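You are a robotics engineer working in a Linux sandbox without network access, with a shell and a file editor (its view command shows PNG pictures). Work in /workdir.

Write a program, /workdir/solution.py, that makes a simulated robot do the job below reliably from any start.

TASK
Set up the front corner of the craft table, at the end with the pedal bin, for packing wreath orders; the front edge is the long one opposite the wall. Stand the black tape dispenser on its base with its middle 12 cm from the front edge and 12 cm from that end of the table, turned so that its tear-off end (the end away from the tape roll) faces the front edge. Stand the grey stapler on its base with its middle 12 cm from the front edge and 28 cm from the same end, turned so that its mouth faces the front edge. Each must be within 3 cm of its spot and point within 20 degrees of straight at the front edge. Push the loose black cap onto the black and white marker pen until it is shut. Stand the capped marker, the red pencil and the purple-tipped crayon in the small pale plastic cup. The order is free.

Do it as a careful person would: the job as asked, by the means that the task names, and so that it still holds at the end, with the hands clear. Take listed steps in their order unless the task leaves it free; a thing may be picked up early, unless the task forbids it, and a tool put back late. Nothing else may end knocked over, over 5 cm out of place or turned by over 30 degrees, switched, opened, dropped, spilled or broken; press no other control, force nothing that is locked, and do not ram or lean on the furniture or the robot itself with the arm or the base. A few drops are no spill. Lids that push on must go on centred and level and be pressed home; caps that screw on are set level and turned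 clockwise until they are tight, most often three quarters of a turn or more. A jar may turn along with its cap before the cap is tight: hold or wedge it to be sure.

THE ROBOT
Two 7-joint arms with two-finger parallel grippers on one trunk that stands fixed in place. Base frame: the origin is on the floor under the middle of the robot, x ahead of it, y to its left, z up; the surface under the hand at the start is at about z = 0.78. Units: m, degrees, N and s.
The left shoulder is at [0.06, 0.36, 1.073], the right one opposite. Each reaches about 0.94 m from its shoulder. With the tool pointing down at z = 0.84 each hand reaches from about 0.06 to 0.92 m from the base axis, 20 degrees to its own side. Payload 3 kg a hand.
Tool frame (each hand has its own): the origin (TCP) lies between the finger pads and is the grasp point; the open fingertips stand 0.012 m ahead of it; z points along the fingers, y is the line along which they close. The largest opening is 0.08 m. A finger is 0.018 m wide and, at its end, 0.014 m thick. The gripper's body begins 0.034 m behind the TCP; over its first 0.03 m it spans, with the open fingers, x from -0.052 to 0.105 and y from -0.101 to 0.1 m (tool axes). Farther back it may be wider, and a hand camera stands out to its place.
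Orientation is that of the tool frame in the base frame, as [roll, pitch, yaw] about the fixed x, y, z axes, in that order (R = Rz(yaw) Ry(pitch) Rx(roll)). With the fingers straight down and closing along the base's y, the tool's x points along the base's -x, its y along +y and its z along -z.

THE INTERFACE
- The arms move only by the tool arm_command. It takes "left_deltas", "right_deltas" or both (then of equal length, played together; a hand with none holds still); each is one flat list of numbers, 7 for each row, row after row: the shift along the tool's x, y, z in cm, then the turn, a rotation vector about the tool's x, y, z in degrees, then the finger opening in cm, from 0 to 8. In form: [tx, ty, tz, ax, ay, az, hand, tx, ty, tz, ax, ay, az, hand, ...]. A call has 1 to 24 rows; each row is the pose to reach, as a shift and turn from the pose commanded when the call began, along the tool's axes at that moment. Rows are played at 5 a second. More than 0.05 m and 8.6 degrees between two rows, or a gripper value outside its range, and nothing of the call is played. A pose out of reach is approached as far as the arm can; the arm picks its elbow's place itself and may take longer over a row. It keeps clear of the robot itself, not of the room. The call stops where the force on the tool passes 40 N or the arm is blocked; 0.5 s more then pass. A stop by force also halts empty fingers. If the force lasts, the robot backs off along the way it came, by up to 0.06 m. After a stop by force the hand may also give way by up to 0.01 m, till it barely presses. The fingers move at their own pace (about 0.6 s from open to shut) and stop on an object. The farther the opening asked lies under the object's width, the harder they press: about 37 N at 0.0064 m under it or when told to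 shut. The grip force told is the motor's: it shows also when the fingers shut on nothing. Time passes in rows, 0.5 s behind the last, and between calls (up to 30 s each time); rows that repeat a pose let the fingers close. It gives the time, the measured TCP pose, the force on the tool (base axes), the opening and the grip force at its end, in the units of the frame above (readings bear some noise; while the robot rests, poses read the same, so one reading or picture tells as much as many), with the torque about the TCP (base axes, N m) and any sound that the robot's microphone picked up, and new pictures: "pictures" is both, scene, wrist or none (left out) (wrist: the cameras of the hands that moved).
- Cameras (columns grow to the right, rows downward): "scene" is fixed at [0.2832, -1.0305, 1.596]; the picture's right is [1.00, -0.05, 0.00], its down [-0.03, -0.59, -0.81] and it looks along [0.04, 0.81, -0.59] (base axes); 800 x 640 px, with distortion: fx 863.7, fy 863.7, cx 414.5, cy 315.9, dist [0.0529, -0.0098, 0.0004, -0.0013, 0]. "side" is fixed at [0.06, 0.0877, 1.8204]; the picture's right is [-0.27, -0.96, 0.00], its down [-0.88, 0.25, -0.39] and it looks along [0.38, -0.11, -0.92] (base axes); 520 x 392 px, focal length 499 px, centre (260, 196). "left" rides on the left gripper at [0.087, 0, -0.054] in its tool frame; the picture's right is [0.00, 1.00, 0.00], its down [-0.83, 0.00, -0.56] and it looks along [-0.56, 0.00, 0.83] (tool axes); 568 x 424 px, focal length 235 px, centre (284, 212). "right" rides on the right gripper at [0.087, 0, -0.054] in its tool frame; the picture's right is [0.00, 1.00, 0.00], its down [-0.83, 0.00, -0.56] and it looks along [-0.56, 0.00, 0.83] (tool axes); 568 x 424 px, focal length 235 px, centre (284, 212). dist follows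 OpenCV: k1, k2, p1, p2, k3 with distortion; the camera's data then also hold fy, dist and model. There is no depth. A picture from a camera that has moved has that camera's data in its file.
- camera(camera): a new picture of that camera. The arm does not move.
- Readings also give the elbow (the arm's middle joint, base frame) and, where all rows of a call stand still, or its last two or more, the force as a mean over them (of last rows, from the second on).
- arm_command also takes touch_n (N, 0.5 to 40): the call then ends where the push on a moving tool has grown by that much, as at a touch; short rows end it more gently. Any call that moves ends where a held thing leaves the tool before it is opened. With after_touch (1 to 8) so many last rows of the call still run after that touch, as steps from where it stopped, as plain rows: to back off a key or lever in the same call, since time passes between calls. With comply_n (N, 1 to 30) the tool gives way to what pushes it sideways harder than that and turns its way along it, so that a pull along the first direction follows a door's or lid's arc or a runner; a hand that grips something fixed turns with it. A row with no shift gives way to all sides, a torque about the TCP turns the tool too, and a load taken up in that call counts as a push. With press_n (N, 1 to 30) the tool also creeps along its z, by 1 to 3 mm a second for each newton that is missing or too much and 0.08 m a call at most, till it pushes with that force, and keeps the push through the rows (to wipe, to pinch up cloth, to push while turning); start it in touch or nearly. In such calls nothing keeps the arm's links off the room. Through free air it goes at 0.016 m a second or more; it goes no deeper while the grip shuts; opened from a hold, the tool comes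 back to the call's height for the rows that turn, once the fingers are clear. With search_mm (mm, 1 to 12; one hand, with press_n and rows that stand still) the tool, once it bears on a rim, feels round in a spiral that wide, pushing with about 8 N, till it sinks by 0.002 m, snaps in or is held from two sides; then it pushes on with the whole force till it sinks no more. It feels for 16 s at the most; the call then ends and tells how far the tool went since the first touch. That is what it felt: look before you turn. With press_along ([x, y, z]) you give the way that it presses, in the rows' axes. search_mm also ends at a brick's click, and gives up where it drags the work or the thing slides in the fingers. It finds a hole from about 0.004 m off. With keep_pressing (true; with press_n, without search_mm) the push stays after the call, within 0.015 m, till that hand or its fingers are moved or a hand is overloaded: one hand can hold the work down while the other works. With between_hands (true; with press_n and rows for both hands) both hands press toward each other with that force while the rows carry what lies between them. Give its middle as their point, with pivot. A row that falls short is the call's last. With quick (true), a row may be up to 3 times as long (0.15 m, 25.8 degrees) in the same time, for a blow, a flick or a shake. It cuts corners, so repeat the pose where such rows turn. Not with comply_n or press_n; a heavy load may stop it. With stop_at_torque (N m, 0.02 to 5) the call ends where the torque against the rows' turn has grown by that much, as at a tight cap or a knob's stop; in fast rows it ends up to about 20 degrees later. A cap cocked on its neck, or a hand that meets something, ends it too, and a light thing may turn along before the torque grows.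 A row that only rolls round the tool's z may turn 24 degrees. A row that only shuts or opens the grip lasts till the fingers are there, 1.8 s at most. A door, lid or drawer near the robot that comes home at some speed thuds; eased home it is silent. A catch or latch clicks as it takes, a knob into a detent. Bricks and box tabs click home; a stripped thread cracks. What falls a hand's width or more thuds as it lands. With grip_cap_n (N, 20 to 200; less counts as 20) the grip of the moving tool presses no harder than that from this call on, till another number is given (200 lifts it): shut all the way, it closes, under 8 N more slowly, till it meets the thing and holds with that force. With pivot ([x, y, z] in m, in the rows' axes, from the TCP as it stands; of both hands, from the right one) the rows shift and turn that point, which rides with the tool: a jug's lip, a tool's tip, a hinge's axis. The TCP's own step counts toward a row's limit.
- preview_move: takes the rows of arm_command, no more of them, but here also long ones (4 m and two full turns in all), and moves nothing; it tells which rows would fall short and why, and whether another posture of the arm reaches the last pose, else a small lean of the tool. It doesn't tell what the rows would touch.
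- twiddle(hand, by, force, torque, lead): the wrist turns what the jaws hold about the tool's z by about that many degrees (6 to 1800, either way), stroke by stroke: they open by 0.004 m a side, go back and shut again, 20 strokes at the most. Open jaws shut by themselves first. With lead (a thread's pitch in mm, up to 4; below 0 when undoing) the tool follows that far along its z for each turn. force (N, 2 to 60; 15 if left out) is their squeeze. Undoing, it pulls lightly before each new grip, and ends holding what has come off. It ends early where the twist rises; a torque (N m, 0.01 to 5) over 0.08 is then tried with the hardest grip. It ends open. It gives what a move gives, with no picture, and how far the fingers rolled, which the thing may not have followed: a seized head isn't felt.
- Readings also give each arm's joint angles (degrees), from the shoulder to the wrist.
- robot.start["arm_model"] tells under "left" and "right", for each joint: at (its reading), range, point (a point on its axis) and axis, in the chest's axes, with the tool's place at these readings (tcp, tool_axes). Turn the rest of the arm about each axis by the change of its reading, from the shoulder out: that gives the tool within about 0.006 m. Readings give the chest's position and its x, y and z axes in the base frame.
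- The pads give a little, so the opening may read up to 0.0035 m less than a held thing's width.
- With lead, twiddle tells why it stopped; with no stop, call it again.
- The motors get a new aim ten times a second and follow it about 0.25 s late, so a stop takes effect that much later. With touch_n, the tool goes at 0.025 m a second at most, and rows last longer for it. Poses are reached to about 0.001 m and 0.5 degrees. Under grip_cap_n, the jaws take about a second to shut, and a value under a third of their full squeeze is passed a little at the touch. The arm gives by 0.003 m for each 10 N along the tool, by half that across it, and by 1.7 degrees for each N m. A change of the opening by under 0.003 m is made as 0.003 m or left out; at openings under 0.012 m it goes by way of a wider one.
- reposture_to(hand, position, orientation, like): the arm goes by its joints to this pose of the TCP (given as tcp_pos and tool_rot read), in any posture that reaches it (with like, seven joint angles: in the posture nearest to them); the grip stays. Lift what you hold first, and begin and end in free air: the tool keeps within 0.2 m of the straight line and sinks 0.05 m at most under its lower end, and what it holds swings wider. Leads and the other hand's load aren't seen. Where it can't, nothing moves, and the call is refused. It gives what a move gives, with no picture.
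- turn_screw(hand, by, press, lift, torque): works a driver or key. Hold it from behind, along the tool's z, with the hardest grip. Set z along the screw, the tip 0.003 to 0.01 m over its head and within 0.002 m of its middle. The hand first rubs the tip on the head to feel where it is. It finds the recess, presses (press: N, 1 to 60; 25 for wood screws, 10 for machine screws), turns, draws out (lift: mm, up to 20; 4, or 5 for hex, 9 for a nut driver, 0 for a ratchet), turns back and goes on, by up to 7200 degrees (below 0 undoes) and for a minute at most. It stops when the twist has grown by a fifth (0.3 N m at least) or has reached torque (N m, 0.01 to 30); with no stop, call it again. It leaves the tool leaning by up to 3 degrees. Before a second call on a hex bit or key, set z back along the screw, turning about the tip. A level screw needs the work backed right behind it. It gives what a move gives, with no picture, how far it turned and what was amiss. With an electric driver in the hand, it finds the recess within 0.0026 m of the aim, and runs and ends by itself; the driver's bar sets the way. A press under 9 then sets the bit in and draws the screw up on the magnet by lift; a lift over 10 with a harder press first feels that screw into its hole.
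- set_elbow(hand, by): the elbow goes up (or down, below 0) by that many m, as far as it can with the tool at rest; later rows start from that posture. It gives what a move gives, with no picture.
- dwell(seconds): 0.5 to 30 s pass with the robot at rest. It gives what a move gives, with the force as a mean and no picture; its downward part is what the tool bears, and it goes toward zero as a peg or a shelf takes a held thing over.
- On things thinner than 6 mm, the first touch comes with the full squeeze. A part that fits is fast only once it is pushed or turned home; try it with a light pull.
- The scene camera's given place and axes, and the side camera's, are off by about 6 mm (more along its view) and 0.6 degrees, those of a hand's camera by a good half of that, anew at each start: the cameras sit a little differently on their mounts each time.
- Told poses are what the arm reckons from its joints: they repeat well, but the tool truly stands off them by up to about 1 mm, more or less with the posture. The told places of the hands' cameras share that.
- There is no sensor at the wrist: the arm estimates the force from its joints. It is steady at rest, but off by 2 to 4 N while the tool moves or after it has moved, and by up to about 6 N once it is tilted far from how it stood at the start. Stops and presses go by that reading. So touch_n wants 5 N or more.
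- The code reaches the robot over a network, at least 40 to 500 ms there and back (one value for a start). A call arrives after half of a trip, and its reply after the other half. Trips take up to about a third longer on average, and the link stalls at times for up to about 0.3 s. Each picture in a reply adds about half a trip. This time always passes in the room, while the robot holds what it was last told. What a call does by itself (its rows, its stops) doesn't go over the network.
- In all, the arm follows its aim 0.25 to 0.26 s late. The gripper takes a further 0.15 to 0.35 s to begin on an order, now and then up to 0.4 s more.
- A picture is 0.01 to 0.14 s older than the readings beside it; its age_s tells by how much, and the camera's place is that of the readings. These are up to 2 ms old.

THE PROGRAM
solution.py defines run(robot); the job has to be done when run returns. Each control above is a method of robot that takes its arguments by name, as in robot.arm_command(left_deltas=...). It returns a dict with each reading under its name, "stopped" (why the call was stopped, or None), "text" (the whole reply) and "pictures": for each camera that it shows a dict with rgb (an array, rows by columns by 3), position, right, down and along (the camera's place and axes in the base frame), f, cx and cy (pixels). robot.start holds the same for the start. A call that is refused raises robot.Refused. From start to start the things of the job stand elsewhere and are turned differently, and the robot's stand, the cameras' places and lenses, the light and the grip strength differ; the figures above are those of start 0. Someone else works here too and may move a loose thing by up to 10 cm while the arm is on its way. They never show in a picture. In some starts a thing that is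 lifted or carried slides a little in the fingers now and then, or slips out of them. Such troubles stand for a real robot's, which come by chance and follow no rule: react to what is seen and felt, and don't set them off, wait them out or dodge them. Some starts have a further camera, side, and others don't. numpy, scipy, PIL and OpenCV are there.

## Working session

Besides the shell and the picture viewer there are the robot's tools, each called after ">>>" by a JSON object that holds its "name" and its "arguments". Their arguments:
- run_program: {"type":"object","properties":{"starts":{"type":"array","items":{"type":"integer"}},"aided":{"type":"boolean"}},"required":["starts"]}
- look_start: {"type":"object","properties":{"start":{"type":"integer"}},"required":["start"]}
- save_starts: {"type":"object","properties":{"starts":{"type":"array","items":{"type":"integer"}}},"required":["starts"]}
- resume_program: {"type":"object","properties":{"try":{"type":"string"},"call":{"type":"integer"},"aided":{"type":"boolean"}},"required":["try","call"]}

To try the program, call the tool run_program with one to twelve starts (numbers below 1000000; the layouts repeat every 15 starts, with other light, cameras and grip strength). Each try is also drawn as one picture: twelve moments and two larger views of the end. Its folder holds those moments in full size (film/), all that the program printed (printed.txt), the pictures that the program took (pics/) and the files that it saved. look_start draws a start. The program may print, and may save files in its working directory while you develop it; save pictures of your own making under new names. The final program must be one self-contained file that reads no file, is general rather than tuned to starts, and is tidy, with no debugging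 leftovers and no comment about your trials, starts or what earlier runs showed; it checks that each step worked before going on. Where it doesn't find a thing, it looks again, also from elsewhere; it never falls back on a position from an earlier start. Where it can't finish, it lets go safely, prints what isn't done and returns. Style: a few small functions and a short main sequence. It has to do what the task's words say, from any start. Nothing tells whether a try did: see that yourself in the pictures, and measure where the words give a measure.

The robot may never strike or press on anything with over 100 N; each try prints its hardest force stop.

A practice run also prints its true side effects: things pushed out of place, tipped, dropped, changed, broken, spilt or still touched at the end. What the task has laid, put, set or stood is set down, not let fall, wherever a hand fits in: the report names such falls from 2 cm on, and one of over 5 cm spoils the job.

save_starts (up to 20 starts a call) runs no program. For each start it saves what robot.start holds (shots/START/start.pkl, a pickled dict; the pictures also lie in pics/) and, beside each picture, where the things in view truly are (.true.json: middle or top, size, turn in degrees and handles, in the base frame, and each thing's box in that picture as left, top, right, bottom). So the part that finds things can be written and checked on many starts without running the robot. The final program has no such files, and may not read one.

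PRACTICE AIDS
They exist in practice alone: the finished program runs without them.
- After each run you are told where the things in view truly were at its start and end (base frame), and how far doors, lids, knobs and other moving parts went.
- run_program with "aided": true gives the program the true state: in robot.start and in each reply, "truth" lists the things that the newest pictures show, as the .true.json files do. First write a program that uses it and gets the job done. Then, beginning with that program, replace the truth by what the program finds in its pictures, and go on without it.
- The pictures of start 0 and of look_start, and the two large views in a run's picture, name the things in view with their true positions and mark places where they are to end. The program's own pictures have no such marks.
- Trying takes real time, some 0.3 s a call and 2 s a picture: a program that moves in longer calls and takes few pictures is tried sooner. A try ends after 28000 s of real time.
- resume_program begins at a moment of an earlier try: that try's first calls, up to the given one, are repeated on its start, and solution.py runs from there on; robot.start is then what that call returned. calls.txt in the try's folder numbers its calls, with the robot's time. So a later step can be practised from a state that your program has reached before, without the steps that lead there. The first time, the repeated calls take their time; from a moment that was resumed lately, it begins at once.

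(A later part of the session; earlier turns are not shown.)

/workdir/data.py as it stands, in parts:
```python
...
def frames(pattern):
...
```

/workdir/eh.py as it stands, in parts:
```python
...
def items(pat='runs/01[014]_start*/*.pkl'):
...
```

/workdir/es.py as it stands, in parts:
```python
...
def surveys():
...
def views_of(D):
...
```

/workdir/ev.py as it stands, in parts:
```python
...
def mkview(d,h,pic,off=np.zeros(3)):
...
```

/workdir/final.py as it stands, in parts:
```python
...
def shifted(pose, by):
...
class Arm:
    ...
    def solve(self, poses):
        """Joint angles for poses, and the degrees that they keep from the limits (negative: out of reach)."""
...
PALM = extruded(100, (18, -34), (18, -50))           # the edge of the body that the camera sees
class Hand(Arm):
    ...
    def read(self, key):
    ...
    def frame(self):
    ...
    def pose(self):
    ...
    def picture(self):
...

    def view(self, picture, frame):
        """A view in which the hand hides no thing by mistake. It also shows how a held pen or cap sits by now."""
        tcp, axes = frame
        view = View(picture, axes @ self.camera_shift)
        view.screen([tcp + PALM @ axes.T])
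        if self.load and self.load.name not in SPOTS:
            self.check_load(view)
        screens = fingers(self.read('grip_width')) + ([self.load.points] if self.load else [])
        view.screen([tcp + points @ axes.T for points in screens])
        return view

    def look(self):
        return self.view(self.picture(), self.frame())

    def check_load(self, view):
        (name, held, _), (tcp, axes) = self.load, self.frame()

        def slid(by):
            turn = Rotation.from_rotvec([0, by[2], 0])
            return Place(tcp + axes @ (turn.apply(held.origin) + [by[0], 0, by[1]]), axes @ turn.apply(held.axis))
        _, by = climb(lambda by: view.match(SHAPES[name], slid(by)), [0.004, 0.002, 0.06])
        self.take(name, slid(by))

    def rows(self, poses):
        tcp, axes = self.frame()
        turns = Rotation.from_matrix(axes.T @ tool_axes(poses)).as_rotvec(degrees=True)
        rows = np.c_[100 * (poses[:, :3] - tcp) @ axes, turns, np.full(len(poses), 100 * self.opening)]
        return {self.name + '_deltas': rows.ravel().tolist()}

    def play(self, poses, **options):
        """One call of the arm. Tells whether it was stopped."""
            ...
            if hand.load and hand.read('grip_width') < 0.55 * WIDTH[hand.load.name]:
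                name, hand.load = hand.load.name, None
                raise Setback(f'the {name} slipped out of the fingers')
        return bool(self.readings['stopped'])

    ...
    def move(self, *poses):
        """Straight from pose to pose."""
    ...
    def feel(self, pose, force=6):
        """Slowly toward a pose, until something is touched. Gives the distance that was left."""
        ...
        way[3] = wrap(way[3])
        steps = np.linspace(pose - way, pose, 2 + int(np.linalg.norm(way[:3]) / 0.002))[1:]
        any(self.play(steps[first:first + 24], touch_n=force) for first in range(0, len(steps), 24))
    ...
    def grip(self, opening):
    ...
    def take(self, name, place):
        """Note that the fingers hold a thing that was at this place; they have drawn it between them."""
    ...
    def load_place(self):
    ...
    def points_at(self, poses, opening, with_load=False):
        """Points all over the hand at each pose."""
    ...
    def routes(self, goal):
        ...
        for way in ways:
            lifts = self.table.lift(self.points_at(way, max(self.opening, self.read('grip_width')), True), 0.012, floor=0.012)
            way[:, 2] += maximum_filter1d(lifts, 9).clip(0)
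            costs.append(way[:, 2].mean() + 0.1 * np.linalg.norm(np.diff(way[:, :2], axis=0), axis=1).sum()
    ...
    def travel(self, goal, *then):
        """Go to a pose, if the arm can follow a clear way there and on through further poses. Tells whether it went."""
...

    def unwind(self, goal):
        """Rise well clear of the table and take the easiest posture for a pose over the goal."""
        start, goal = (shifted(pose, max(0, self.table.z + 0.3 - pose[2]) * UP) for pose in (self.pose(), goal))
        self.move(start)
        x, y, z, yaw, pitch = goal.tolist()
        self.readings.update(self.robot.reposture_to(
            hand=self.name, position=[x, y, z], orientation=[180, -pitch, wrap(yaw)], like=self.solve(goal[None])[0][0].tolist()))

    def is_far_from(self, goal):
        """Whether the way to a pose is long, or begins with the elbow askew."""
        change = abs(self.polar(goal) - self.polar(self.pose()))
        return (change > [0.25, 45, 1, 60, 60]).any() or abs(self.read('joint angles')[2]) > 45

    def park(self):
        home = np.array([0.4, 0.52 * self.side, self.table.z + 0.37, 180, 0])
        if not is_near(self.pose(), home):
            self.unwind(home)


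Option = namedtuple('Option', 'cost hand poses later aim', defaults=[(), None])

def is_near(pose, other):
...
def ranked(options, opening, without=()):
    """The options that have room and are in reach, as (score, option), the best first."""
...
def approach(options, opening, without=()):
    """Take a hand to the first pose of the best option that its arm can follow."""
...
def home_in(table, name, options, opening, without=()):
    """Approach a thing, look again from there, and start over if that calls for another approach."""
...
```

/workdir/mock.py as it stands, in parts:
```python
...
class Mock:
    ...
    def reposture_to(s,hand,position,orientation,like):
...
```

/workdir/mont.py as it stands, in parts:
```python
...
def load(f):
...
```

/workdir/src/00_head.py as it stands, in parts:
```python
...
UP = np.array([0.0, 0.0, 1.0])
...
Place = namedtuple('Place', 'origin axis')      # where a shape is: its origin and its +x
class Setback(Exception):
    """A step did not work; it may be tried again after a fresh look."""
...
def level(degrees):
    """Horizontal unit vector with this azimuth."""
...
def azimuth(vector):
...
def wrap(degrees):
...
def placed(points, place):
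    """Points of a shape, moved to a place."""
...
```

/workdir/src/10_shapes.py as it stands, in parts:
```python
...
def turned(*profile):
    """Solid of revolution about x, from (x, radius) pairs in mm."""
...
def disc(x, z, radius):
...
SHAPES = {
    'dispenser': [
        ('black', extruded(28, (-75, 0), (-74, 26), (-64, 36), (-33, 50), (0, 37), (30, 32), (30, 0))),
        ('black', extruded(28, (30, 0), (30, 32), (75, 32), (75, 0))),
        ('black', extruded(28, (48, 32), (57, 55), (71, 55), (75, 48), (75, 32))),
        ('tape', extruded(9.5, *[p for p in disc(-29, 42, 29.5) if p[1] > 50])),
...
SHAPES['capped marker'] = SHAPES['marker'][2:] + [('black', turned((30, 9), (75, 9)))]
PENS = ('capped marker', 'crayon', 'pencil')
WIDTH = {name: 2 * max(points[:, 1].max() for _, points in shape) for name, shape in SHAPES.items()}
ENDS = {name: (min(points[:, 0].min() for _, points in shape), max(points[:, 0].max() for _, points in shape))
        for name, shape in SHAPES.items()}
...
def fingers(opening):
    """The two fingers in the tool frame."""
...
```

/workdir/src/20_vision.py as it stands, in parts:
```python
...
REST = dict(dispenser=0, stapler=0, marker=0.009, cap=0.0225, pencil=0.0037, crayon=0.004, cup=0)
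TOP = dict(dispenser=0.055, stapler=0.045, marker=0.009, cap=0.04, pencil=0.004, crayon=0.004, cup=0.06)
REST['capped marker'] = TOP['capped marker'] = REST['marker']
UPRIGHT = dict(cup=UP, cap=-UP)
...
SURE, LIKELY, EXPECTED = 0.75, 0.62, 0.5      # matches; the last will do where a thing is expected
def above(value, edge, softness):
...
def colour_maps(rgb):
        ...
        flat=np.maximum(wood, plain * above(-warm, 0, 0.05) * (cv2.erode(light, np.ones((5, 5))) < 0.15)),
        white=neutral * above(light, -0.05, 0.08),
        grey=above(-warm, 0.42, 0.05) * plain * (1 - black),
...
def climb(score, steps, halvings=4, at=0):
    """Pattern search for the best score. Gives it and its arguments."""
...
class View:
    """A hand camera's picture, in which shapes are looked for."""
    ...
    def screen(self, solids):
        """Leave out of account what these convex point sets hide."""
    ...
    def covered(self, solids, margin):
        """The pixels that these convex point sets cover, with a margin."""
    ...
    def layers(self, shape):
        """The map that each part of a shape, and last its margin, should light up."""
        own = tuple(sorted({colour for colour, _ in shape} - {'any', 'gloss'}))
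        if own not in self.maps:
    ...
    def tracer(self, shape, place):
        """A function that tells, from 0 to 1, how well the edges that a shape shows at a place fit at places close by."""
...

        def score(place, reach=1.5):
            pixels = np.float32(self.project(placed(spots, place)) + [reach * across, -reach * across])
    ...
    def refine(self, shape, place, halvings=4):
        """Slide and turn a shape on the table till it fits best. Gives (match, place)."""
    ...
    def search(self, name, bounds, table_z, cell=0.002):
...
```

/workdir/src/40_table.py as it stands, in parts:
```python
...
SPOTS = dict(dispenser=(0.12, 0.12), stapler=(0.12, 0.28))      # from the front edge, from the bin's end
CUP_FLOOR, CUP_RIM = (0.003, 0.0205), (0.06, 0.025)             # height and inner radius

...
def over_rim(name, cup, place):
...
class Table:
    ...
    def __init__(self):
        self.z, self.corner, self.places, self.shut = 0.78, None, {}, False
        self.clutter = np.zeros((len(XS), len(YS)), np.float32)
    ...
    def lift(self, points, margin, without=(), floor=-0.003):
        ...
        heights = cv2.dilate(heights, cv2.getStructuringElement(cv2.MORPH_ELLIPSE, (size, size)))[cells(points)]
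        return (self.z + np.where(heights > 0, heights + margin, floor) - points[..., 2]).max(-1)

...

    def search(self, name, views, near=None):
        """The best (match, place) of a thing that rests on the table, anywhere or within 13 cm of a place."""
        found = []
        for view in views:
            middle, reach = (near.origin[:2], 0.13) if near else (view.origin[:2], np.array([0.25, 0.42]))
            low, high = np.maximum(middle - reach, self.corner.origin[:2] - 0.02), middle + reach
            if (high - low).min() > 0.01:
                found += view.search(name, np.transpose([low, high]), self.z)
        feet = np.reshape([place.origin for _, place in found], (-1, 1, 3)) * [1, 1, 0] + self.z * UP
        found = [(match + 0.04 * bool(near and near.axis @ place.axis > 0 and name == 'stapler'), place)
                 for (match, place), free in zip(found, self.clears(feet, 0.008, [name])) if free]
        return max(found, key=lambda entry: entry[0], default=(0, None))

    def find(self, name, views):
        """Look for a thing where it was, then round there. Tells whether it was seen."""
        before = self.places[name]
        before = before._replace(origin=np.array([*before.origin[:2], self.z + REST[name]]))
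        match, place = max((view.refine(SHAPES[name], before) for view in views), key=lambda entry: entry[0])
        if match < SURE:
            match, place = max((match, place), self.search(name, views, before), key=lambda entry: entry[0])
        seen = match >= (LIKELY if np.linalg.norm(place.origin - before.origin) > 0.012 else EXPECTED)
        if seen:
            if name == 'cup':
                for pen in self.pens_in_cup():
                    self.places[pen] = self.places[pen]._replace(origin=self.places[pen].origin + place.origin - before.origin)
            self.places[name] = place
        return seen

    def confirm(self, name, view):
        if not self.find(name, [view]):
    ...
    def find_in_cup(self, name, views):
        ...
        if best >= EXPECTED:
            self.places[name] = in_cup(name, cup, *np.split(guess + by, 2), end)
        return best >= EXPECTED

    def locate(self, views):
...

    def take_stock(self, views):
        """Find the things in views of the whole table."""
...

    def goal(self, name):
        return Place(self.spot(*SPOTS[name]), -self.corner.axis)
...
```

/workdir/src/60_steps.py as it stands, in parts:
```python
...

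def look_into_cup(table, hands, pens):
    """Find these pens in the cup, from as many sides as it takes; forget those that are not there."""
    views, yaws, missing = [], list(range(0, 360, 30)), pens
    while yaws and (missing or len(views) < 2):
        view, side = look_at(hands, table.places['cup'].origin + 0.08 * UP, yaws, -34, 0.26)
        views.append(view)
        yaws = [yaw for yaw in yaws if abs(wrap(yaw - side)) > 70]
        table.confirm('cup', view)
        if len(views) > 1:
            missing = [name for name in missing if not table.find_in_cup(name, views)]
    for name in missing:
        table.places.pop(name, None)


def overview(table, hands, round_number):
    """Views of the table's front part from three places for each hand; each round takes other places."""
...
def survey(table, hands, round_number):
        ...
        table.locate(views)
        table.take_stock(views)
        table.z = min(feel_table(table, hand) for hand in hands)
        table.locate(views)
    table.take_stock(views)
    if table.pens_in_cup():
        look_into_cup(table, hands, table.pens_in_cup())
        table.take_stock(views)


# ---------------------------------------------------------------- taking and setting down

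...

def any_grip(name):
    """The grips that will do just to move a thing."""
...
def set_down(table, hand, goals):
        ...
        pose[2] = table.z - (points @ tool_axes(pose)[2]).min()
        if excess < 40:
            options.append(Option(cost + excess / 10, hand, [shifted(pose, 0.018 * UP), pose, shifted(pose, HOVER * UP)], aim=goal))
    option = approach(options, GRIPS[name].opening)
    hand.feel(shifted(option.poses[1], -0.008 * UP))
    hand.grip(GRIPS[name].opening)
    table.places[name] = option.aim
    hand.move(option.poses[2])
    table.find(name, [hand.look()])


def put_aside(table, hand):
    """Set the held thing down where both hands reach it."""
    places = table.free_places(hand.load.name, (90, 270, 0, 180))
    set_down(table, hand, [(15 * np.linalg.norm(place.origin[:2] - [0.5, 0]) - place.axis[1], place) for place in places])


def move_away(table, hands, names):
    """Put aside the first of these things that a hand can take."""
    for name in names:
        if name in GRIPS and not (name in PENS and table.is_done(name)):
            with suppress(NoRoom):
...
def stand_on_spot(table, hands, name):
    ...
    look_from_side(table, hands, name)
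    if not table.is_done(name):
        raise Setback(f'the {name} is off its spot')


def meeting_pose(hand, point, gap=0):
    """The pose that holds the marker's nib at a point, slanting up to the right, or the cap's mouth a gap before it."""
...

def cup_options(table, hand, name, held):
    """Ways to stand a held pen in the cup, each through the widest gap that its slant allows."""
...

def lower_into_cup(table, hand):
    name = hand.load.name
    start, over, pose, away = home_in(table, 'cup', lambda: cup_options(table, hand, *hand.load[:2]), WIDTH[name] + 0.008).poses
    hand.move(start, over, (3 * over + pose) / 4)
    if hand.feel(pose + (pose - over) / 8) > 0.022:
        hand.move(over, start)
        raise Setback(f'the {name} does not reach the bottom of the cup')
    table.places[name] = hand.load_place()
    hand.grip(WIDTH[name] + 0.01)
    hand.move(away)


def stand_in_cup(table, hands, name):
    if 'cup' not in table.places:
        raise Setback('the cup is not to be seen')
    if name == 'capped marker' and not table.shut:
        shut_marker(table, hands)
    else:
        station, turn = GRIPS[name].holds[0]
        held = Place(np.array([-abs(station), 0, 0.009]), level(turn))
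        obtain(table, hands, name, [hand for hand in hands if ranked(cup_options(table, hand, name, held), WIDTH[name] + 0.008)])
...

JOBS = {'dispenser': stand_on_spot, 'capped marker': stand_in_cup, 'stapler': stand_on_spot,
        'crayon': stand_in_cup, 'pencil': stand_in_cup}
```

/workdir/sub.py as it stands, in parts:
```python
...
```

```bash
cd /workdir && export OMP_NUM_THREADS=1 && python3 - <<'E'
from sub import *
between('50_','    def view(self, picture, frame):','    def rows(self','''    def view(self, picture, frame):
        """A view in which the hand and its load hide no thing by mistake."""
        tcp, axes = frame
        view = View(picture, axes @ self.camera_shift)
        screens = [PALM, *fingers(self.read('grip_width'))] + ([self.load.points] if self.load else [])
        view.screen([tcp + points @ axes.T for points in screens])
        return view

    def look(self):
        return self.view(self.picture(), self.frame())

    def check_load(self):
        """See how the held thing sits in the fingers by now."""
        (name, held, _), (tcp, axes) = self.load, self.frame()
        view, spread = View(self.picture(), axes @ self.camera_shift), np.array([0.005, 0.001, 0.002, 0.12])
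        view.screen([tcp + PALM @ axes.T])

        def slid(by):
            turn = Rotation.from_rotvec([0, by[3], 0])
            return Place(tcp + axes @ (turn.apply(held.origin) + by[:3]), axes @ turn.apply(held.axis))

        def fit(start, reach):
            return climb(lambda by: 0.4 * view.match(SHAPES[name], slid(by)) + 0.6 * trace(slid(by), reach)
                         - 0.003 * np.sum((by / spread) ** 2), spread * reach / 8, 2, start)
        trace = view.tracer(SHAPES[name], self.load_place())
        starts = [spread * [shift, 0, 0, turn] for shift, turn in product((-1, 0, 1), repeat=2)]
        self.take(name, slid(max((fit(fit(start, 4)[1], 1.5) for start in starts), key=lambda entry: entry[0])[1]))

''')
sub('20_','def score(place, reach=1.5):','def score(place, reach):')
E
cat > ec.py <<'E'
# pens in cup: scores for present and absent pens
from data import *
from itertools import groupby
def groups():
    for r in sorted(glob.glob('runs/0[1-9]*_start*')):
        D=list(frames(r+'/*_look_into_cup.pkl')); G=[]
        for d in D:
            k=int(d['f'].split('/')[1][:3])
            if G and k==G[-1][-1][0]+1: G[-1].append((k,d))
            else: G.append([(k,d)])
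        for g in G: 
            if g[0][1]['T']: yield [d for _,d in g]
if __name__=='__main__':
  for i,D in enumerate(groups()):
    if i%2!=int(sys.argv[1]): continue
    V=[mkview(d,d['cam'],d['pic'],d['shift']) for d in D]; T={n:t for d in D for n,t in d['T'].items()}
    if 'cup' not in T: continue
    cup=Place(np.array([*T['cup']['centre'][:2],.78]),UP); out=[]
    for name in PENS:
        t=T.get(name.split()[-1]); inside=bool(t) and np.linalg.norm(np.array(t['centre'][:2])-cup.origin[:2])<.045 and t['centre'][2]>.81
        def ms(at,end):
            place=in_cup(name,cup,at[:2],at[2:],end); return [v.match(over_rim(name,cup,place),place) for v in V]
        match=lambda at,end: np.mean(sorted(ms(at,end))[-2:])
        guesses=[(np.r_[level(rim+turn)[:2],level(rim)[:2]],end) for rim,turn,end in product(range(0,360,20),range(0,360,60),(0,1))]
        guess,end=max(guesses,key=lambda e:match(*e)); best,by=climb(lambda by:match(guess+by,end),[.3,.3,.15,.15],2)
        p=in_cup(name,cup,*np.split(guess+by,2),end)
        out.append(f"{name[:4]} {'IN ' if inside else 'out'} {best:.2f} "+','.join(f'{m*100:.0f}' for m in ms(guess+by,end))+(f" e{np.linalg.norm(p.origin-t['centre'])*1e3:.0f}" if inside else ''))
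    print(D[0]['f'][:14],' | '.join(out),flush=True)
E
(timeout 570 python3 ec.py 0 > m1.txt 2>&1 & timeout 570 python3 ec.py 1 > m2.txt 2>&1; wait); cat m1.txt m2.txt | sort
```

```text
010_start0/029 capp out 0.37 49,26 | cray IN  0.54 46,62 e7 | penc out 0.18 16,20
010_start0/040 capp out 0.34 51,17 | cray IN  0.59 65,53 e8 | penc out 0.22 25,19
010_start0/048 capp out 0.34 51,17 | cray IN  0.60 65,55 e9 | penc out 0.22 26,18
010_start0/059 capp out 0.34 52,16 | cray IN  0.60 64,57 e9 | penc out 0.23 26,19
010_start0/067 capp out 0.34 52,17 | cray IN  0.59 65,54 e9 | penc out 0.23 26,20
010_start0/075 capp out 0.34 52,17 | cray IN  0.59 63,54 e9 | penc out 0.23 25,20
010_start0/086 capp out 0.34 51,16 | cray IN  0.59 65,54 e9 | penc out 0.23 25,22
010_start0/097 capp out 0.35 52,17 | cray IN  0.59 64,53 e10 | penc out 0.26 27,24
010_start0/105 capp out 0.34 52,17 | cray IN  0.59 65,52 e9 | penc out 0.26 28,24
010_start0/116 capp out 0.34 52,17 | cray IN  0.59 64,55 e9 | penc out 0.25 27,24
011_start0/016 capp IN  0.62 52,72 e3 | cray out 0.36 30,43 | penc out 0.18 19,17
011_start0/024 capp IN  0.66 65,67 e3 | cray IN  0.49 45,54 e7 | penc out 0.18 17,20
011_start0/028 capp IN  0.66 59,64,68 e3 | cray IN  0.57 32,59,56 e2 | penc IN  0.58 16,65,52 e5
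011_start0/037 capp IN  0.71 69,43,73,59 e3 | cray IN  0.58 25,17,58,59 e3 | penc IN  0.60 15,47,55,65 e5
011_start1/025 capp IN  0.65 53,77 e3 | cray out 0.41 39,43 | penc out 0.16 17,16
011_start1/033 capp IN  0.69 65,72 e3 | cray IN  0.62 55,68 e2 | penc out 0.19 16,23
011_start1/044 capp IN  0.65 72,58 e3 | cray IN  0.44 54,33 e1 | penc out 0.17 16,18
011_start1/055 capp IN  0.66 73,59 e3 | cray IN  0.43 54,31 e1 | penc out 0.17 15,18
014_start3/060 capp out 0.40 40,39 | cray IN  0.32 24,40 e15 | penc out 0.21 21,20
014_start3/069 capp out 0.40 15,45,19,36 | cray IN  0.33 22,38,22,28 e16 | penc out 0.20 15,13,20,21
014_start4/018 capp IN  0.51 38,64 e3 | cray out 0.37 37,36 | penc out 0.16 15,17
014_start4/026 capp IN  0.71 58,72,71,62 e3 | cray IN  0.47 55,39,33,30 e1 | penc out 0.18 12,17,20,7
014_start4/032 capp IN  0.70 50,70,70,57 e3 | cray IN  0.52 45,59,13,36 e3 | penc IN  0.63 8,28,67,60 e1
014_start4/042 capp IN  0.69 68,44,69,57 e3 | cray IN  0.52 59,45,8,38 e2 | penc IN  0.64 32,11,68,60 e1
014_start5/029 capp out 0.43 48,32,32,39 | cray IN  0.39 17,36,10,41 e19 | penc out 0.20 20,19,13,14
014_start5/047 capp out 0.37 40,34 | cray IN  0.41 17,66 e12 | penc IN  0.68 63,72 e2
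014_start6/033 capp IN  0.69 61,76 e3 | cray out 0.46 46,45 | penc out 0.16 20,12
014_start6/042 capp IN  0.66 76,55 e3 | cray out 0.36 42,31 | penc out 0.19 20,17
014_start6/051 capp IN  0.66 78,54 e3 | cray out 0.37 42,31 | penc out 0.18 19,17
014_start6/055 capp IN  0.69 42,61,78 e3 | cray IN  0.49 28,43,56 e5 | penc out 0.19 17,12,22
014_start6/060 capp IN  0.74 59,54,74,75 e3 | cray IN  0.49 38,24,53,45 e27 | penc IN  0.41 10,49,33,11 e31
014_start7/047 capp out 0.40 50,17,29 | cray IN  0.64 14,60,67 e9 | penc out 0.19 11,21,18
014_start7/052 capp out 0.39 15,13,52,26 | cray IN  0.45 35,12,14,55 e9 | penc IN  0.60 60,49,61,47 e3
014_start7/070 capp out 0.42 42 | cray IN  0.26 26 e25 | penc IN  0.28 28 e33
014_start8/018 capp IN  0.49 34,64 e4 | cray out 0.30 22,37 | penc out 0.17 17,17
014_start8/030 capp IN  0.58 59,56 e3 | cray out 0.52 39,65 | penc out 0.17 15,20
014_start8/041 capp IN  0.59 60,57 e3 | cray IN  0.50 35,65 e180 | penc out 0.24 24,24
014_start8/050 capp IN  0.58 59,57 e3 | cray out 0.51 39,64 | penc out 0.17 17,17
014_start8/054 capp IN  0.65 62,67 e5 | cray out 0.40 32,47 | penc IN  0.66 75,57 e3
014_start8/058 capp IN  0.70 60,73,62,67 e4 | cray IN  0.46 43,49,29,11 e37 | penc IN  0.72 62,21,68,77 e2
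```

```bash
cd /workdir && export OMP_NUM_THREADS=1 && python3 - <<'E'
from sub import *
sub('10_',"PENS = (","SHAPES['fallen cap'] = [('gloss', turned((-22.5, 9), (22.5, 9)))]\nPENS = (")
sub('20_',"REST['capped marker'] = TOP['capped marker'] = REST['marker']","for heights in (REST, TOP):\n    heights.update(dict.fromkeys(['capped marker', 'fallen cap'], heights['marker']))")
sub('20_',"own = tuple(sorted({colour for colour, _ in shape} - {'any', 'gloss'}))","own = tuple(sorted({'black' if colour == 'gloss' else colour for colour, _ in shape} - {'any'}))")
E
cat > es2.py <<'E'
from es import *
k=int(sys.argv[1])
S=[x for x in surveys() if '008' in x[0] or '009' in x[0]]+[('011_2 last',list(frames('runs/011_start2/*_overview.pkl'))[-6:])]
for i,(r,D) in enumerate(S):
    if i%2!=k: continue
    V=views_of(D); T={n:t for d in D for n,t in d['T'].items()}; t=Table(); t.locate(V); t.take_stock(V); out=[]
    for name in ['cap','fallen cap','capped marker','crayon','pencil']:
        found=[]
        for view in V:
            middle,reach=view.origin[:2],np.array([0.25,0.42]); low,high=np.maximum(middle-reach,t.corner.origin[:2]-0.02),middle+reach
            found+=view.search(name,np.transpose([low,high]),t.z)
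        key={'fallen cap':'cap','capped marker':'marker'}.get(name,name)
        cl=t.clutter; t.clutter=0*cl
        feet=np.reshape([p.origin for _,p in found],(-1,1,3))*[1,1,0]+t.z*UP; free=t.clears(feet,.008,[key]); t.clutter=cl
        found=[e for e,f in zip(found,free) if f]
        near=lambda p: np.linalg.norm(p.origin[:2]-T[key]['centre'][:2])<.05
        m,p=max([e for e in found if not near(e[1])],key=lambda e:e[0],default=(0,None))
        two=p and np.mean(sorted([v.refine(SHAPES[name],p,1)[0] for v in V])[-2:])
        out.append(f"{name[:6]} {max([e[0] for e in found if near(e[1])],default=0)*100:.0f}/{m*100:.0f}"+(f"({two*100:.0f})@{p.origin[0]-t.corner.origin[0]:.2f},{p.origin[1]-t.corner.origin[1]:.2f}" if m>.58 else ''))
    print(r[5:].replace('_start',':'),' | '.join(out),flush=True)
E
(timeout 570 python3 es2.py 0 > m1.txt 2>&1 & timeout 570 python3 es2.py 1 > m2.txt 2>&1; wait); cat m1.txt m2.txt | sort
```

```text
 last cap 57/67(67)@0.39,0.07 | fallen 88/73(71)@0.41,0.06 | capped 73/47 | crayon 78/48 | pencil 80/53
008:0 cap 87/70(69)@0.39,0.08 | fallen 71/76(74)@0.23,0.50 | capped 72/47 | crayon 81/48 | pencil 80/54
008:1 cap 88/72(66)@0.39,0.07 | fallen 82/74(72)@0.41,0.12 | capped 72/46 | crayon 79/54 | pencil 73/43
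008:2 cap 85/51 | fallen 75/75(73)@-0.01,0.17 | capped 73/45 | crayon 78/51 | pencil 79/46
008:3 cap 86/57 | fallen 77/74(66)@-0.01,0.44 | capped 72/46 | crayon 76/52 | pencil 74/47
008:4 cap 84/73(67)@0.39,0.07 | fallen 80/74(70)@0.39,0.09 | capped 72/46 | crayon 79/52 | pencil 74/43
008:5 cap 85/72(68)@0.40,0.12 | fallen 72/74(70)@0.39,0.09 | capped 72/52 | crayon 78/52 | pencil 72/44
008:6 cap 88/71(69)@0.39,0.08 | fallen 72/76(76)@0.24,0.50 | capped 71/56 | crayon 74/49 | pencil 78/46
008:7 cap 88/56 | fallen 79/75(73)@-0.01,0.12 | capped 73/46 | crayon 73/53 | pencil 77/47
009:10 cap 88/62(48)@0.43,-0.01 | fallen 79/81(77)@0.25,0.49 | capped 65/48 | crayon 79/47 | pencil 81/43
009:11 cap 88/64(51)@0.44,-0.00 | fallen 78/78(76)@0.25,0.57 | capped 70/49 | crayon 77/48 | pencil 80/30
009:12 cap 86/38 | fallen 79/80(77)@0.21,0.52 | capped 69/45 | crayon 75/44 | pencil 79/44
009:13 cap 87/59(48)@-0.01,0.23 | fallen 89/75(55)@-0.01,0.39 | capped 73/46 | crayon 78/53 | pencil 76/40
009:14 cap 87/71(65)@0.39,0.07 | fallen 77/74(68)@0.41,0.07 | capped 73/46 | crayon 82/53 | pencil 72/45
009:8 cap 85/70(64)@0.39,0.07 | fallen 76/72(71)@0.41,0.12 | capped 73/46 | crayon 79/56 | pencil 78/43
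009:9 cap 86/66(53)@0.22,-0.01 | fallen 77/81(78)@0.22,0.59 | capped 67/43 | crayon 80/46 | pencil 80/39
```

```bash
cd /workdir
for s in 3 6 7 8; do echo == $s; sort runs/014_start$s/printed.txt | uniq -c | cut -c1-260; done; sed -n 219,228p runs/014_start6/calls.txt; grep -n -i refus runs/014_start*/calls.txt | head -20
```

```text
== 3
      1 Not done: capped marker, crayon, pencil
      1 Setback: it found no way there; nothing moved
      2 Setback: the cap does not snap on
      1 Setback: the crayon is not to be seen
      1 Setback: the right hand was stopped on its way
      2 While clearing the right hand: it found no way there; nothing moved
      1 cpu 71 calls 557
== 6
      1 Not done: stapler, crayon, pencil
      2 Setback: it found no way there; nothing moved
      1 Setback: the capped marker does not reach the bottom of the cup
      1 Setback: the left hand was stopped on its way
      1 Setback: the pencil is not to be seen in the cup
      1 While clearing the left hand: the dispenser slipped out of the fingers
      1 cpu 78 calls 367
== 7
      1 Not done: capped marker
      2 Setback: the cap does not snap on
      1 Setback: the cap is not to be seen
      1 Setback: the cup is not where it was
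      1 Setback: the dispenser slipped out of the fingers
      1 While clearing the left hand: the left hand was stopped on its way
      2 While clearing the right hand: it found no way there; nothing moved
      1 While clearing the right hand: the right hand was stopped on its way
      1 cpu 73 calls 583
== 8
      1 Not done: crayon
      1 Setback: it found no way there; nothing moved
      1 Setback: no hand has room and reach for it
      1 Setback: the crayon is not to be seen in the cup
      1 Setback: the fingers missed the pencil
      1 Setback: the left hand was stopped on its way
      1 While clearing the left hand: it found no way there; nothing moved
      2 While clearing the right hand: no hand has room and reach for it
      1 cpu 76 calls 354
219 379.0 s preview_move
220 381.1 s arm_command
221 381.3 s camera
222 383.7 s arm_command
223 388.1 s reposture_to
224 389.2 s arm_command
225 389.6 s preview_move
226 392.3 s arm_command
227 392.4 s camera
228 392.7 s preview_move
```

```bash
cd /workdir && cp -r src src_ctx3 && python3 - <<'E'
from sub import *
# --- vision
sub('20_',"own = tuple(sorted({'black' if colour == 'gloss' else colour for colour, _ in shape} - {'any'}))","own = tuple(sorted({colour for colour, _ in shape} - {'any'}))")
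sub('20_',"        white=neutral * above(light, -0.05, 0.08),","        void=above(-light, 1.9, 0.1),\n        white=neutral * above(light, -0.05, 0.08),")
sub('10_',"ENDS = {name","OPENING = {name: min(0.08, width + 0.024) for name, width in WIDTH.items()}\nENDS = {name")
# --- table
between('40_','    def search(self, name, views, near=None):','    def confirm(','''    def search(self, name, views, near=None):
        """The best (match, place) of a thing that rests on the table, anywhere or within 13 cm of a place."""
        found = []
        for view in views:
            middle, reach = (near.origin[:2], 0.13) if near else (view.origin[:2], np.array([0.25, 0.42]))
            low, high = np.maximum(middle - reach, self.corner.origin[:2]), middle + reach
            if (high - low).min() > 0.01:
                found += view.search(name, np.transpose([low, high]), self.z)
        feet = np.reshape([place.origin for _, place in found], (-1, 1, 3)) * [1, 1, 0] + self.z * UP
        found = [(match + 0.04 * bool(near and near.axis @ place.axis > 0 and name in ALIKE_ENDS), place)
                 for (match, place), free in zip(found, self.clears(feet, 0.008, [name])) if free]
        return max(found, key=lambda entry: entry[0], default=(0, None))

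    def find(self, name, views):
        """Look for a thing where it was, then round there. Tells whether it was seen."""
        before = self.places[name]
        before = before._replace(origin=np.array([*before.origin[:2], self.z + REST[name]]))
        match, place = max((view.refine(SHAPES[name], before) for view in views), key=lambda entry: entry[0])
        if match < SURE:
            match, place = max((match, place), self.search(name, views, before), key=lambda entry: entry[0])
        moved = np.linalg.norm(place.origin - before.origin) > 0.012
        if match < (EXPECTED if not moved else SURE if name in CAPS else LIKELY):
            return False
        for pen in self.pens_in_cup() if name == 'cup' else ():
            self.places[pen] = self.places[pen]._replace(origin=self.places[pen].origin + place.origin - before.origin)
        self.places[name] = place
        return True

''')
sub('40_',"CUP_FLOOR, CUP_RIM =","CAPS, ALIKE_ENDS = ('cap', 'fallen cap'), ('stapler', 'fallen cap')\nCUP_FLOOR, CUP_RIM =")
between('40_','    def take_stock(self, views):','    def goal(','''    def find_cap(self, views):
        """From one side a standing cap may pass for a fallen one, so two views must agree."""
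        found = [(name, self.search(name, views)[1]) for name in CAPS]
        matches = [place and np.mean(sorted(view.refine(SHAPES[name], place, 1)[0] for view in views)[-2:]) or 0 for name, place in found]
        if max(matches) >= SURE:
            self.places.update([found[np.argmax(matches)]])

    def take_stock(self, views):
        """Find the things in views of the whole table. A pen counts as in the cup until it is seen elsewhere."""
        self.clutter[:] = 0
        for name in [name for name in self.places if name not in self.pens_in_cup()]:
            if name in CAPS or not self.find(name, views):
                del self.places[name]
        for name in ('dispenser', 'stapler', 'cup', 'capped marker' if self.shut else 'marker', 'pencil', 'crayon'):
            if name not in self.places or name in self.pens_in_cup():
                match, place = self.search(name, views)
                if match >= (SURE if name in self.seen_in_cup else LIKELY):
                    self.places[name] = place
        if not self.shut:
            self.find_cap(views)
        self.seen_in_cup &= set(self.pens_in_cup())
        self.clutter = carve(views, self.solids(), XS, YS, self.z)

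''')
sub('40_',"self.z, self.corner, self.places, self.shut = 0.78, None, {}, False","self.z, self.corner, self.places, self.shut, self.seen_in_cup = 0.78, None, {}, False, set()")
sub('40_','''            self.places[name] = in_cup(name, cup, *np.split(guess + by, 2), end)
''','''            self.places[name] = in_cup(name, cup, *np.split(guess + by, 2), end)
            self.seen_in_cup.add(name)
''')
# --- hand
sub('50_','''                name, hand.load = hand.load.name, None
''','''                name = hand.load.name
                hand.grip(OPENING[name])
''')
sub('50_',"2 + int(np.linalg.norm(way[:3]) / 0.002))","2 + int(np.linalg.norm(way[:3]) / 0.0014))")
sub('50_',"""            lifts = self.table.lift(self.points_at(way, max(self.opening, self.read('grip_width')), True), 0.012, floor=0.012)
""","""            points = self.points_at(way, max(self.opening, self.read('grip_width')), True)
            lifts = self.table.lift(points, 0.012, floor=CARRY - 0.002)
""")
sub('50_',"PALM = ","CARRY = 0.03                                        # the least height at which things are carried\nPALM = ")
between('50_','    def unwind(self, goal):','    def is_far_from','''    def unwind(self, goal):
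        """Rise well clear of the table and take the easiest posture for a pose over the goal. Tells whether it could."""
        start, goal = (shifted(pose, max(0, self.table.z + 0.3 - pose[2]) * UP) for pose in (self.pose(), goal))
        self.move(start)
        x, y, z, yaw, pitch = goal.tolist()
        with suppress(self.robot.Refused):
            self.readings.update(self.robot.reposture_to(
                hand=self.name, position=[x, y, z], orientation=[180, -pitch, wrap(yaw)], like=self.solve(goal[None])[0][0].tolist()))
        return is_near(self.pose(), goal)

''')
between('50_','    def park(self):','Option = ','''    def park(self):
        home = np.array([0.4, 0.52 * self.side, self.table.z + 0.37, 180, 0])
        if not (is_near(self.pose(), home) or self.unwind(home) or self.travel(home)):
            raise Setback(f'the {self.name} hand finds no way aside')


''')
E
grep -n "opening" src/60_steps.py | cut -c1-170
```

```text
80:# How things are gripped: the TCP's height over the table, the opening, the pitches, and the holds as
82:Grip = namedtuple('Grip', 'height opening pitches holds')
114:    option = home_in(table, name, lambda: grasp_options(table, hands, name, grip, goal), grip.opening, [name])
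118:        hand.grip(grip.opening)
142:    option = approach(options, GRIPS[name].opening)
144:    hand.grip(GRIPS[name].opening)
174:    move_away(table, hands, [other for other in (name, *table.places) if ranked(options, GRIPS[name].opening, [name, other])])
```

```bash
cd /workdir && python3 - <<'E'
from sub import *
sub('40_',"""        return (self.z + np.where(heights > 0, heights + margin, floor) - points[..., 2]).max(-1)""",
"""        return (self.z + np.where(heights > 0, np.maximum(heights + margin, floor), floor) - points[..., 2]).max(-1)""")
sub('50_',"lifts = self.table.lift(points, 0.012, floor=CARRY - 0.002)","lifts = self.table.lift(points, 0.018, floor=CARRY - 0.002)")
between('60_','def look_into_cup(','def overview(','''def look_into_cup(table, hands, pens):
    """Find these pens in the cup, from as many sides as it takes."""
    views, yaws = [], list(range(0, 360, 30))
    while yaws and pens:
        view, side = look_at(hands, table.places['cup'].origin + 0.08 * UP, yaws, -34, 0.26)
        views.append(view)
        yaws = [yaw for yaw in yaws if abs(wrap(yaw - side)) > 70]
        table.confirm('cup', view)
        if len(views) > 1:
            pens = [name for name in pens if not table.find_in_cup(name, views)]


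''')
between('60_','    table.take_stock(views)\n    if table.pens_in_cup():','HOVER =','''    table.take_stock(views)
    pens = [name for name in PENS[not table.shut:] if name in table.pens_in_cup() or name not in table.places]
    if pens and 'cup' in table.places:
        look_into_cup(table, hands, pens)
        table.take_stock(views)


# ---------------------------------------------------------------- taking and setting down

''')
between('60_','# How things are gripped','def any_grip','''# How things are gripped: the TCP's height over the table, the pitches, and the holds as
# (place along the thing, turn of the tool against it), the preferred ones first.
Grip = namedtuple('Grip', 'height pitches holds')
GRIPS = {
    'dispenser': Grip(0.047, (0, -15, 15), [(-0.012, 0), (-0.012, 180)]),
    'stapler': Grip(0.046, (0, -15, 15), [(-0.005, 0), (-0.005, 180)]),
    'marker': Grip(0.014, (0, 10, 20), [(-0.01, 0), (-0.025, 0), (-0.04, 0)]),
    'cap': Grip(0.038, (0,), [(0, turn) for turn in range(0, 360, 30)]),
    'fallen cap': Grip(0.014, (-20,), [(-0.012, 180)]),
    'capped marker': Grip(0.014, (-10, 0), [(0.045, 0), (0.022, 0), (-0.035, 180)]),
    'crayon': Grip(0, (-10,), [(-0.034, 180), (0.03, 0)]),
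    'pencil': Grip(0, (-10, 0), [(-0.052, 180), (0.052, 0), (-0.025, 180), (0.025, 0)]),
}


''')
sub('60_',"grip, goal), grip.opening, [name])","grip, goal), OPENING[name], [name])")
sub('60_',"hand.grip(grip.opening)","hand.grip(OPENING[name])")
sub('60_',"ranked(options, GRIPS[name].opening, [name, other])","ranked(options, OPENING[name], [name, other])")
between('60_',"        if excess < 40:","def move_away",'''        if excess < 40:
            options.append(Option(cost + excess / 10, hand, [shifted(pose, CARRY * UP), pose, shifted(pose, HOVER * UP)], aim=goal))
    option = approach(options, OPENING[name])
    if hand.feel(shifted(option.poses[1], -0.008 * UP)) > CARRY:
        hand.move(option.poses[2])
        raise Setback(f'something is in the way of the {name}')
    hand.grip(OPENING[name])
    table.places[name] = option.aim
    hand.move(option.poses[2])
    table.find(name, [hand.look()])


def put_aside(table, hand):
    """Set the held thing down where both hands reach it."""
    middle = np.array([0.5, 0.15 * hand.side * bool(hand.other.load)])
    places = table.free_places(hand.load.name, (90, 270, 0, 180))
    set_down(table, hand, [(15 * np.linalg.norm(place.origin[:2] - middle) - place.axis[1], place) for place in places])


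''')
between('60_',"def meeting_pose(","def cup_options",'''def stand_cap_up(table, hands):
    """Stand a fallen cap on its mouth, which shows as a pitch-black disc."""
    origin, axis = table.places['fallen cap']
    view, _ = look_at(hands, origin, azimuth(axis) + np.array([-15, 0, 15, 165, 180, 195]), -45, 0.2)
    table.confirm('fallen cap', view)
    origin, axis = table.places['fallen cap']
    near = axis * np.sign(axis @ (view.origin - origin))
    is_mouth = view.maps['void'][view.covered([placed(turned((22.5, 5)), Place(origin, near))], 0)].mean() > 0.4
    table.places['fallen cap'] = Place(origin, near if is_mouth else -near)
    hand = obtain(table, hands, 'fallen cap', hands)
    hand.load = hand.load._replace(name='cap')
    put_aside(table, hand)


def meeting_pose(hand, point, gap=0):
    """The pose that holds the marker's nib at a point, slanting up to the right, or the cap's mouth a gap before it."""
    name, held, _ = hand.load
    way = (level(270) + UP) / np.sqrt(2)
    return pose_holding(hand, held.origin + ENDS[name][1] * held.axis, held.axis, point + gap * way, hand.side * way, 270)


def push_cap_on(holder, pusher, point):
    """One try from where both hands stand ready. Tells whether the cap snapped on."""
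    for hand, gap in ((pusher, 0.04), (holder, 0)):
        hand.check_load()
        hand.move(meeting_pose(hand, point, gap))
    far, near, home = (meeting_pose(pusher, point, gap) for gap in (0.04, 0.008, -0.031))
    pusher.move(near)
    pusher.feel(home)
    if 'snap' not in pusher.readings['text']:
        pusher.play(np.array([pusher.pose()] * 10), press_n=26, search_mm=5, press_along=pusher.load.place.axis.tolist())
    if 'snap' in pusher.readings['text']:
        return True
    pusher.move(near, far)
    return False


def shut_marker(table, hands):
    """The left hand holds the marker and the right one pushes the cap on; it then carries both."""
    holder, pusher = hands
    if 'fallen cap' in table.places:
        stand_cap_up(table, hands)
    if 'cap' not in table.places or not ranked(grasp_options(table, [pusher], 'cap', GRIPS['cap']), OPENING['cap'], ['cap']):
        put_aside(table, obtain(table, hands, 'cap', hands))
    obtain(table, hands, 'marker', [holder])
    points = [np.array([table.spot(inward, 0)[0], y, table.z + height])
              for inward, y, height in product((0.15, 0.2, 0.25), (0, 0.06, -0.06), (0.14, 0.17, 0.2, 0.28))]
    poses = [meeting_pose(holder, point) for point in points]
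    point = approach([Option(10 * pose[2], holder, [shifted(pose, [0, 0.14, 0]), pose], aim=point)
                      for pose, point in zip(poses, points)], OPENING['marker']).aim
    obtain(table, hands, 'cap', [pusher])
    approach([Option(0, pusher, [meeting_pose(pusher, point, gap) for gap in (0.04, -0.031)])], OPENING['cap'])
    holder.move(meeting_pose(holder, point))
    if not any(push_cap_on(holder, pusher, point) for _ in range(3)):
        for hand in hands:
            hand.move(shifted(hand.pose(), [0, 0.14 * hand.side, 0]))
        raise Setback('the cap does not snap on')
    table.shut, cap = True, pusher.load_place()
    holder.grip(OPENING['marker'])
    pusher.take('capped marker', Place(cap.origin + 0.0525 * cap.axis, -cap.axis))
    holder.move(shifted(holder.pose(), -0.06 * holder.frame()[1][:, 2]))
    pusher.check_load()


''')
between('60_',"def lower_into_cup(","def stand_in_cup",'''def lower_into_cup(table, hand):
    name = hand.load.name

    def options():
        if abs(hand.load.place.axis[2]) > 0.7:      # a pen that lies behind the fingers is seen too slantwise
            hand.check_load()
        return cup_options(table, hand, *hand.load[:2])
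    start, over, pose, away = home_in(table, 'cup', options, WIDTH[name] + 0.008).poses
    hand.move(start, over, (3 * over + pose) / 4)
    short, cup = hand.feel(pose + (pose - over) / 8), table.places['cup']
    table.find('cup', [hand.look()])
    if short > 0.022 or np.linalg.norm(table.places['cup'].origin - cup.origin) > 0.02:
        hand.move(over, start)
        raise Setback(f'the {name} does not reach the bottom of the cup')
    table.places[name] = hand.load_place()
    hand.grip(WIDTH[name] + 0.01)
    hand.move(away)


''')
sub('60_',"    pusher.check_load()\n","")
sub('60_',"    if not table.is_done(name):\n        raise Setback(f'the {name} is not to be seen in the cup')","    if name not in table.seen_in_cup:\n        raise Setback(f'the {name} is not to be seen in the cup')")
sub('60_',"JOBS = {'dispenser': stand_on_spot, 'capped marker': stand_in_cup,","JOBS = {'capped marker': stand_in_cup, 'dispenser': stand_on_spot,")
E
sed -n '/^def cup_options/,/^def lower_into/p' src/60_steps.py
```

```text
def cup_options(table, hand, name, held):
    """Ways to stand a held pen in the cup, each through the widest gap that its slant allows."""
    cup, radius = table.places['cup'].origin, WIDTH[name] / 2
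    foot, top = sorted((held.origin + end * held.axis for end in ENDS[name]), key=np.linalg.norm)[::-1]
    spots = cup + np.array([[0, 0, 0], *(size * level(turn) for size in (0.008, 0.014, 0.017) for turn in range(0, 360, 15))])
    options = []
    for yaw, lean in product(range(0, 360, 15), (-15, -8, 0, 8, 15)):
        slant = UP + np.tan(np.radians(lean)) * level(yaw)
        lines = spots[:, None] + 0.03 * UP + (np.arange(0.003, 0.13, 0.0057)[:, None] - 0.03) * slant
        off = np.linalg.norm((lines - cup)[..., :2], axis=2)
        gaps = [CUP_FLOOR[1] + 0.003 - off[:, 0], CUP_RIM[1] - off[:, 10]]
        for other in table.pens_in_cup():
            core = table.places[other].origin + np.linspace(*ENDS[other], 40)[:, None] * table.places[other].axis
            gaps.append(np.linalg.norm(lines[:, :, None] - core, axis=3).min((1, 2)) - WIDTH[other] / 2)
        room = np.min(gaps, 0) - radius
        pose = pose_holding(hand, foot, top - foot, lines[room.argmax(), 0], slant, yaw)
        over, (_, aside, back) = shifted(pose, 0.085 * slant), -tool_axes(pose).T
        if room.max() > -0.001 and abs(pose[4]) < 95:
            cost = -400 * min(room.max(), 0.006) + 6 * slant[1] * (name == 'capped marker')
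            options += [Option(cost, hand, [over * [1, 1, 1, 1, 0.7] + [*(0.1 * back * [1, 1, 0] + way * aside), 0, 0], over, pose, shifted(pose, 0.06 * back)])
                        for way in (0.08, -0.08)]
    return options


def lower_into_cup(table, hand):
```

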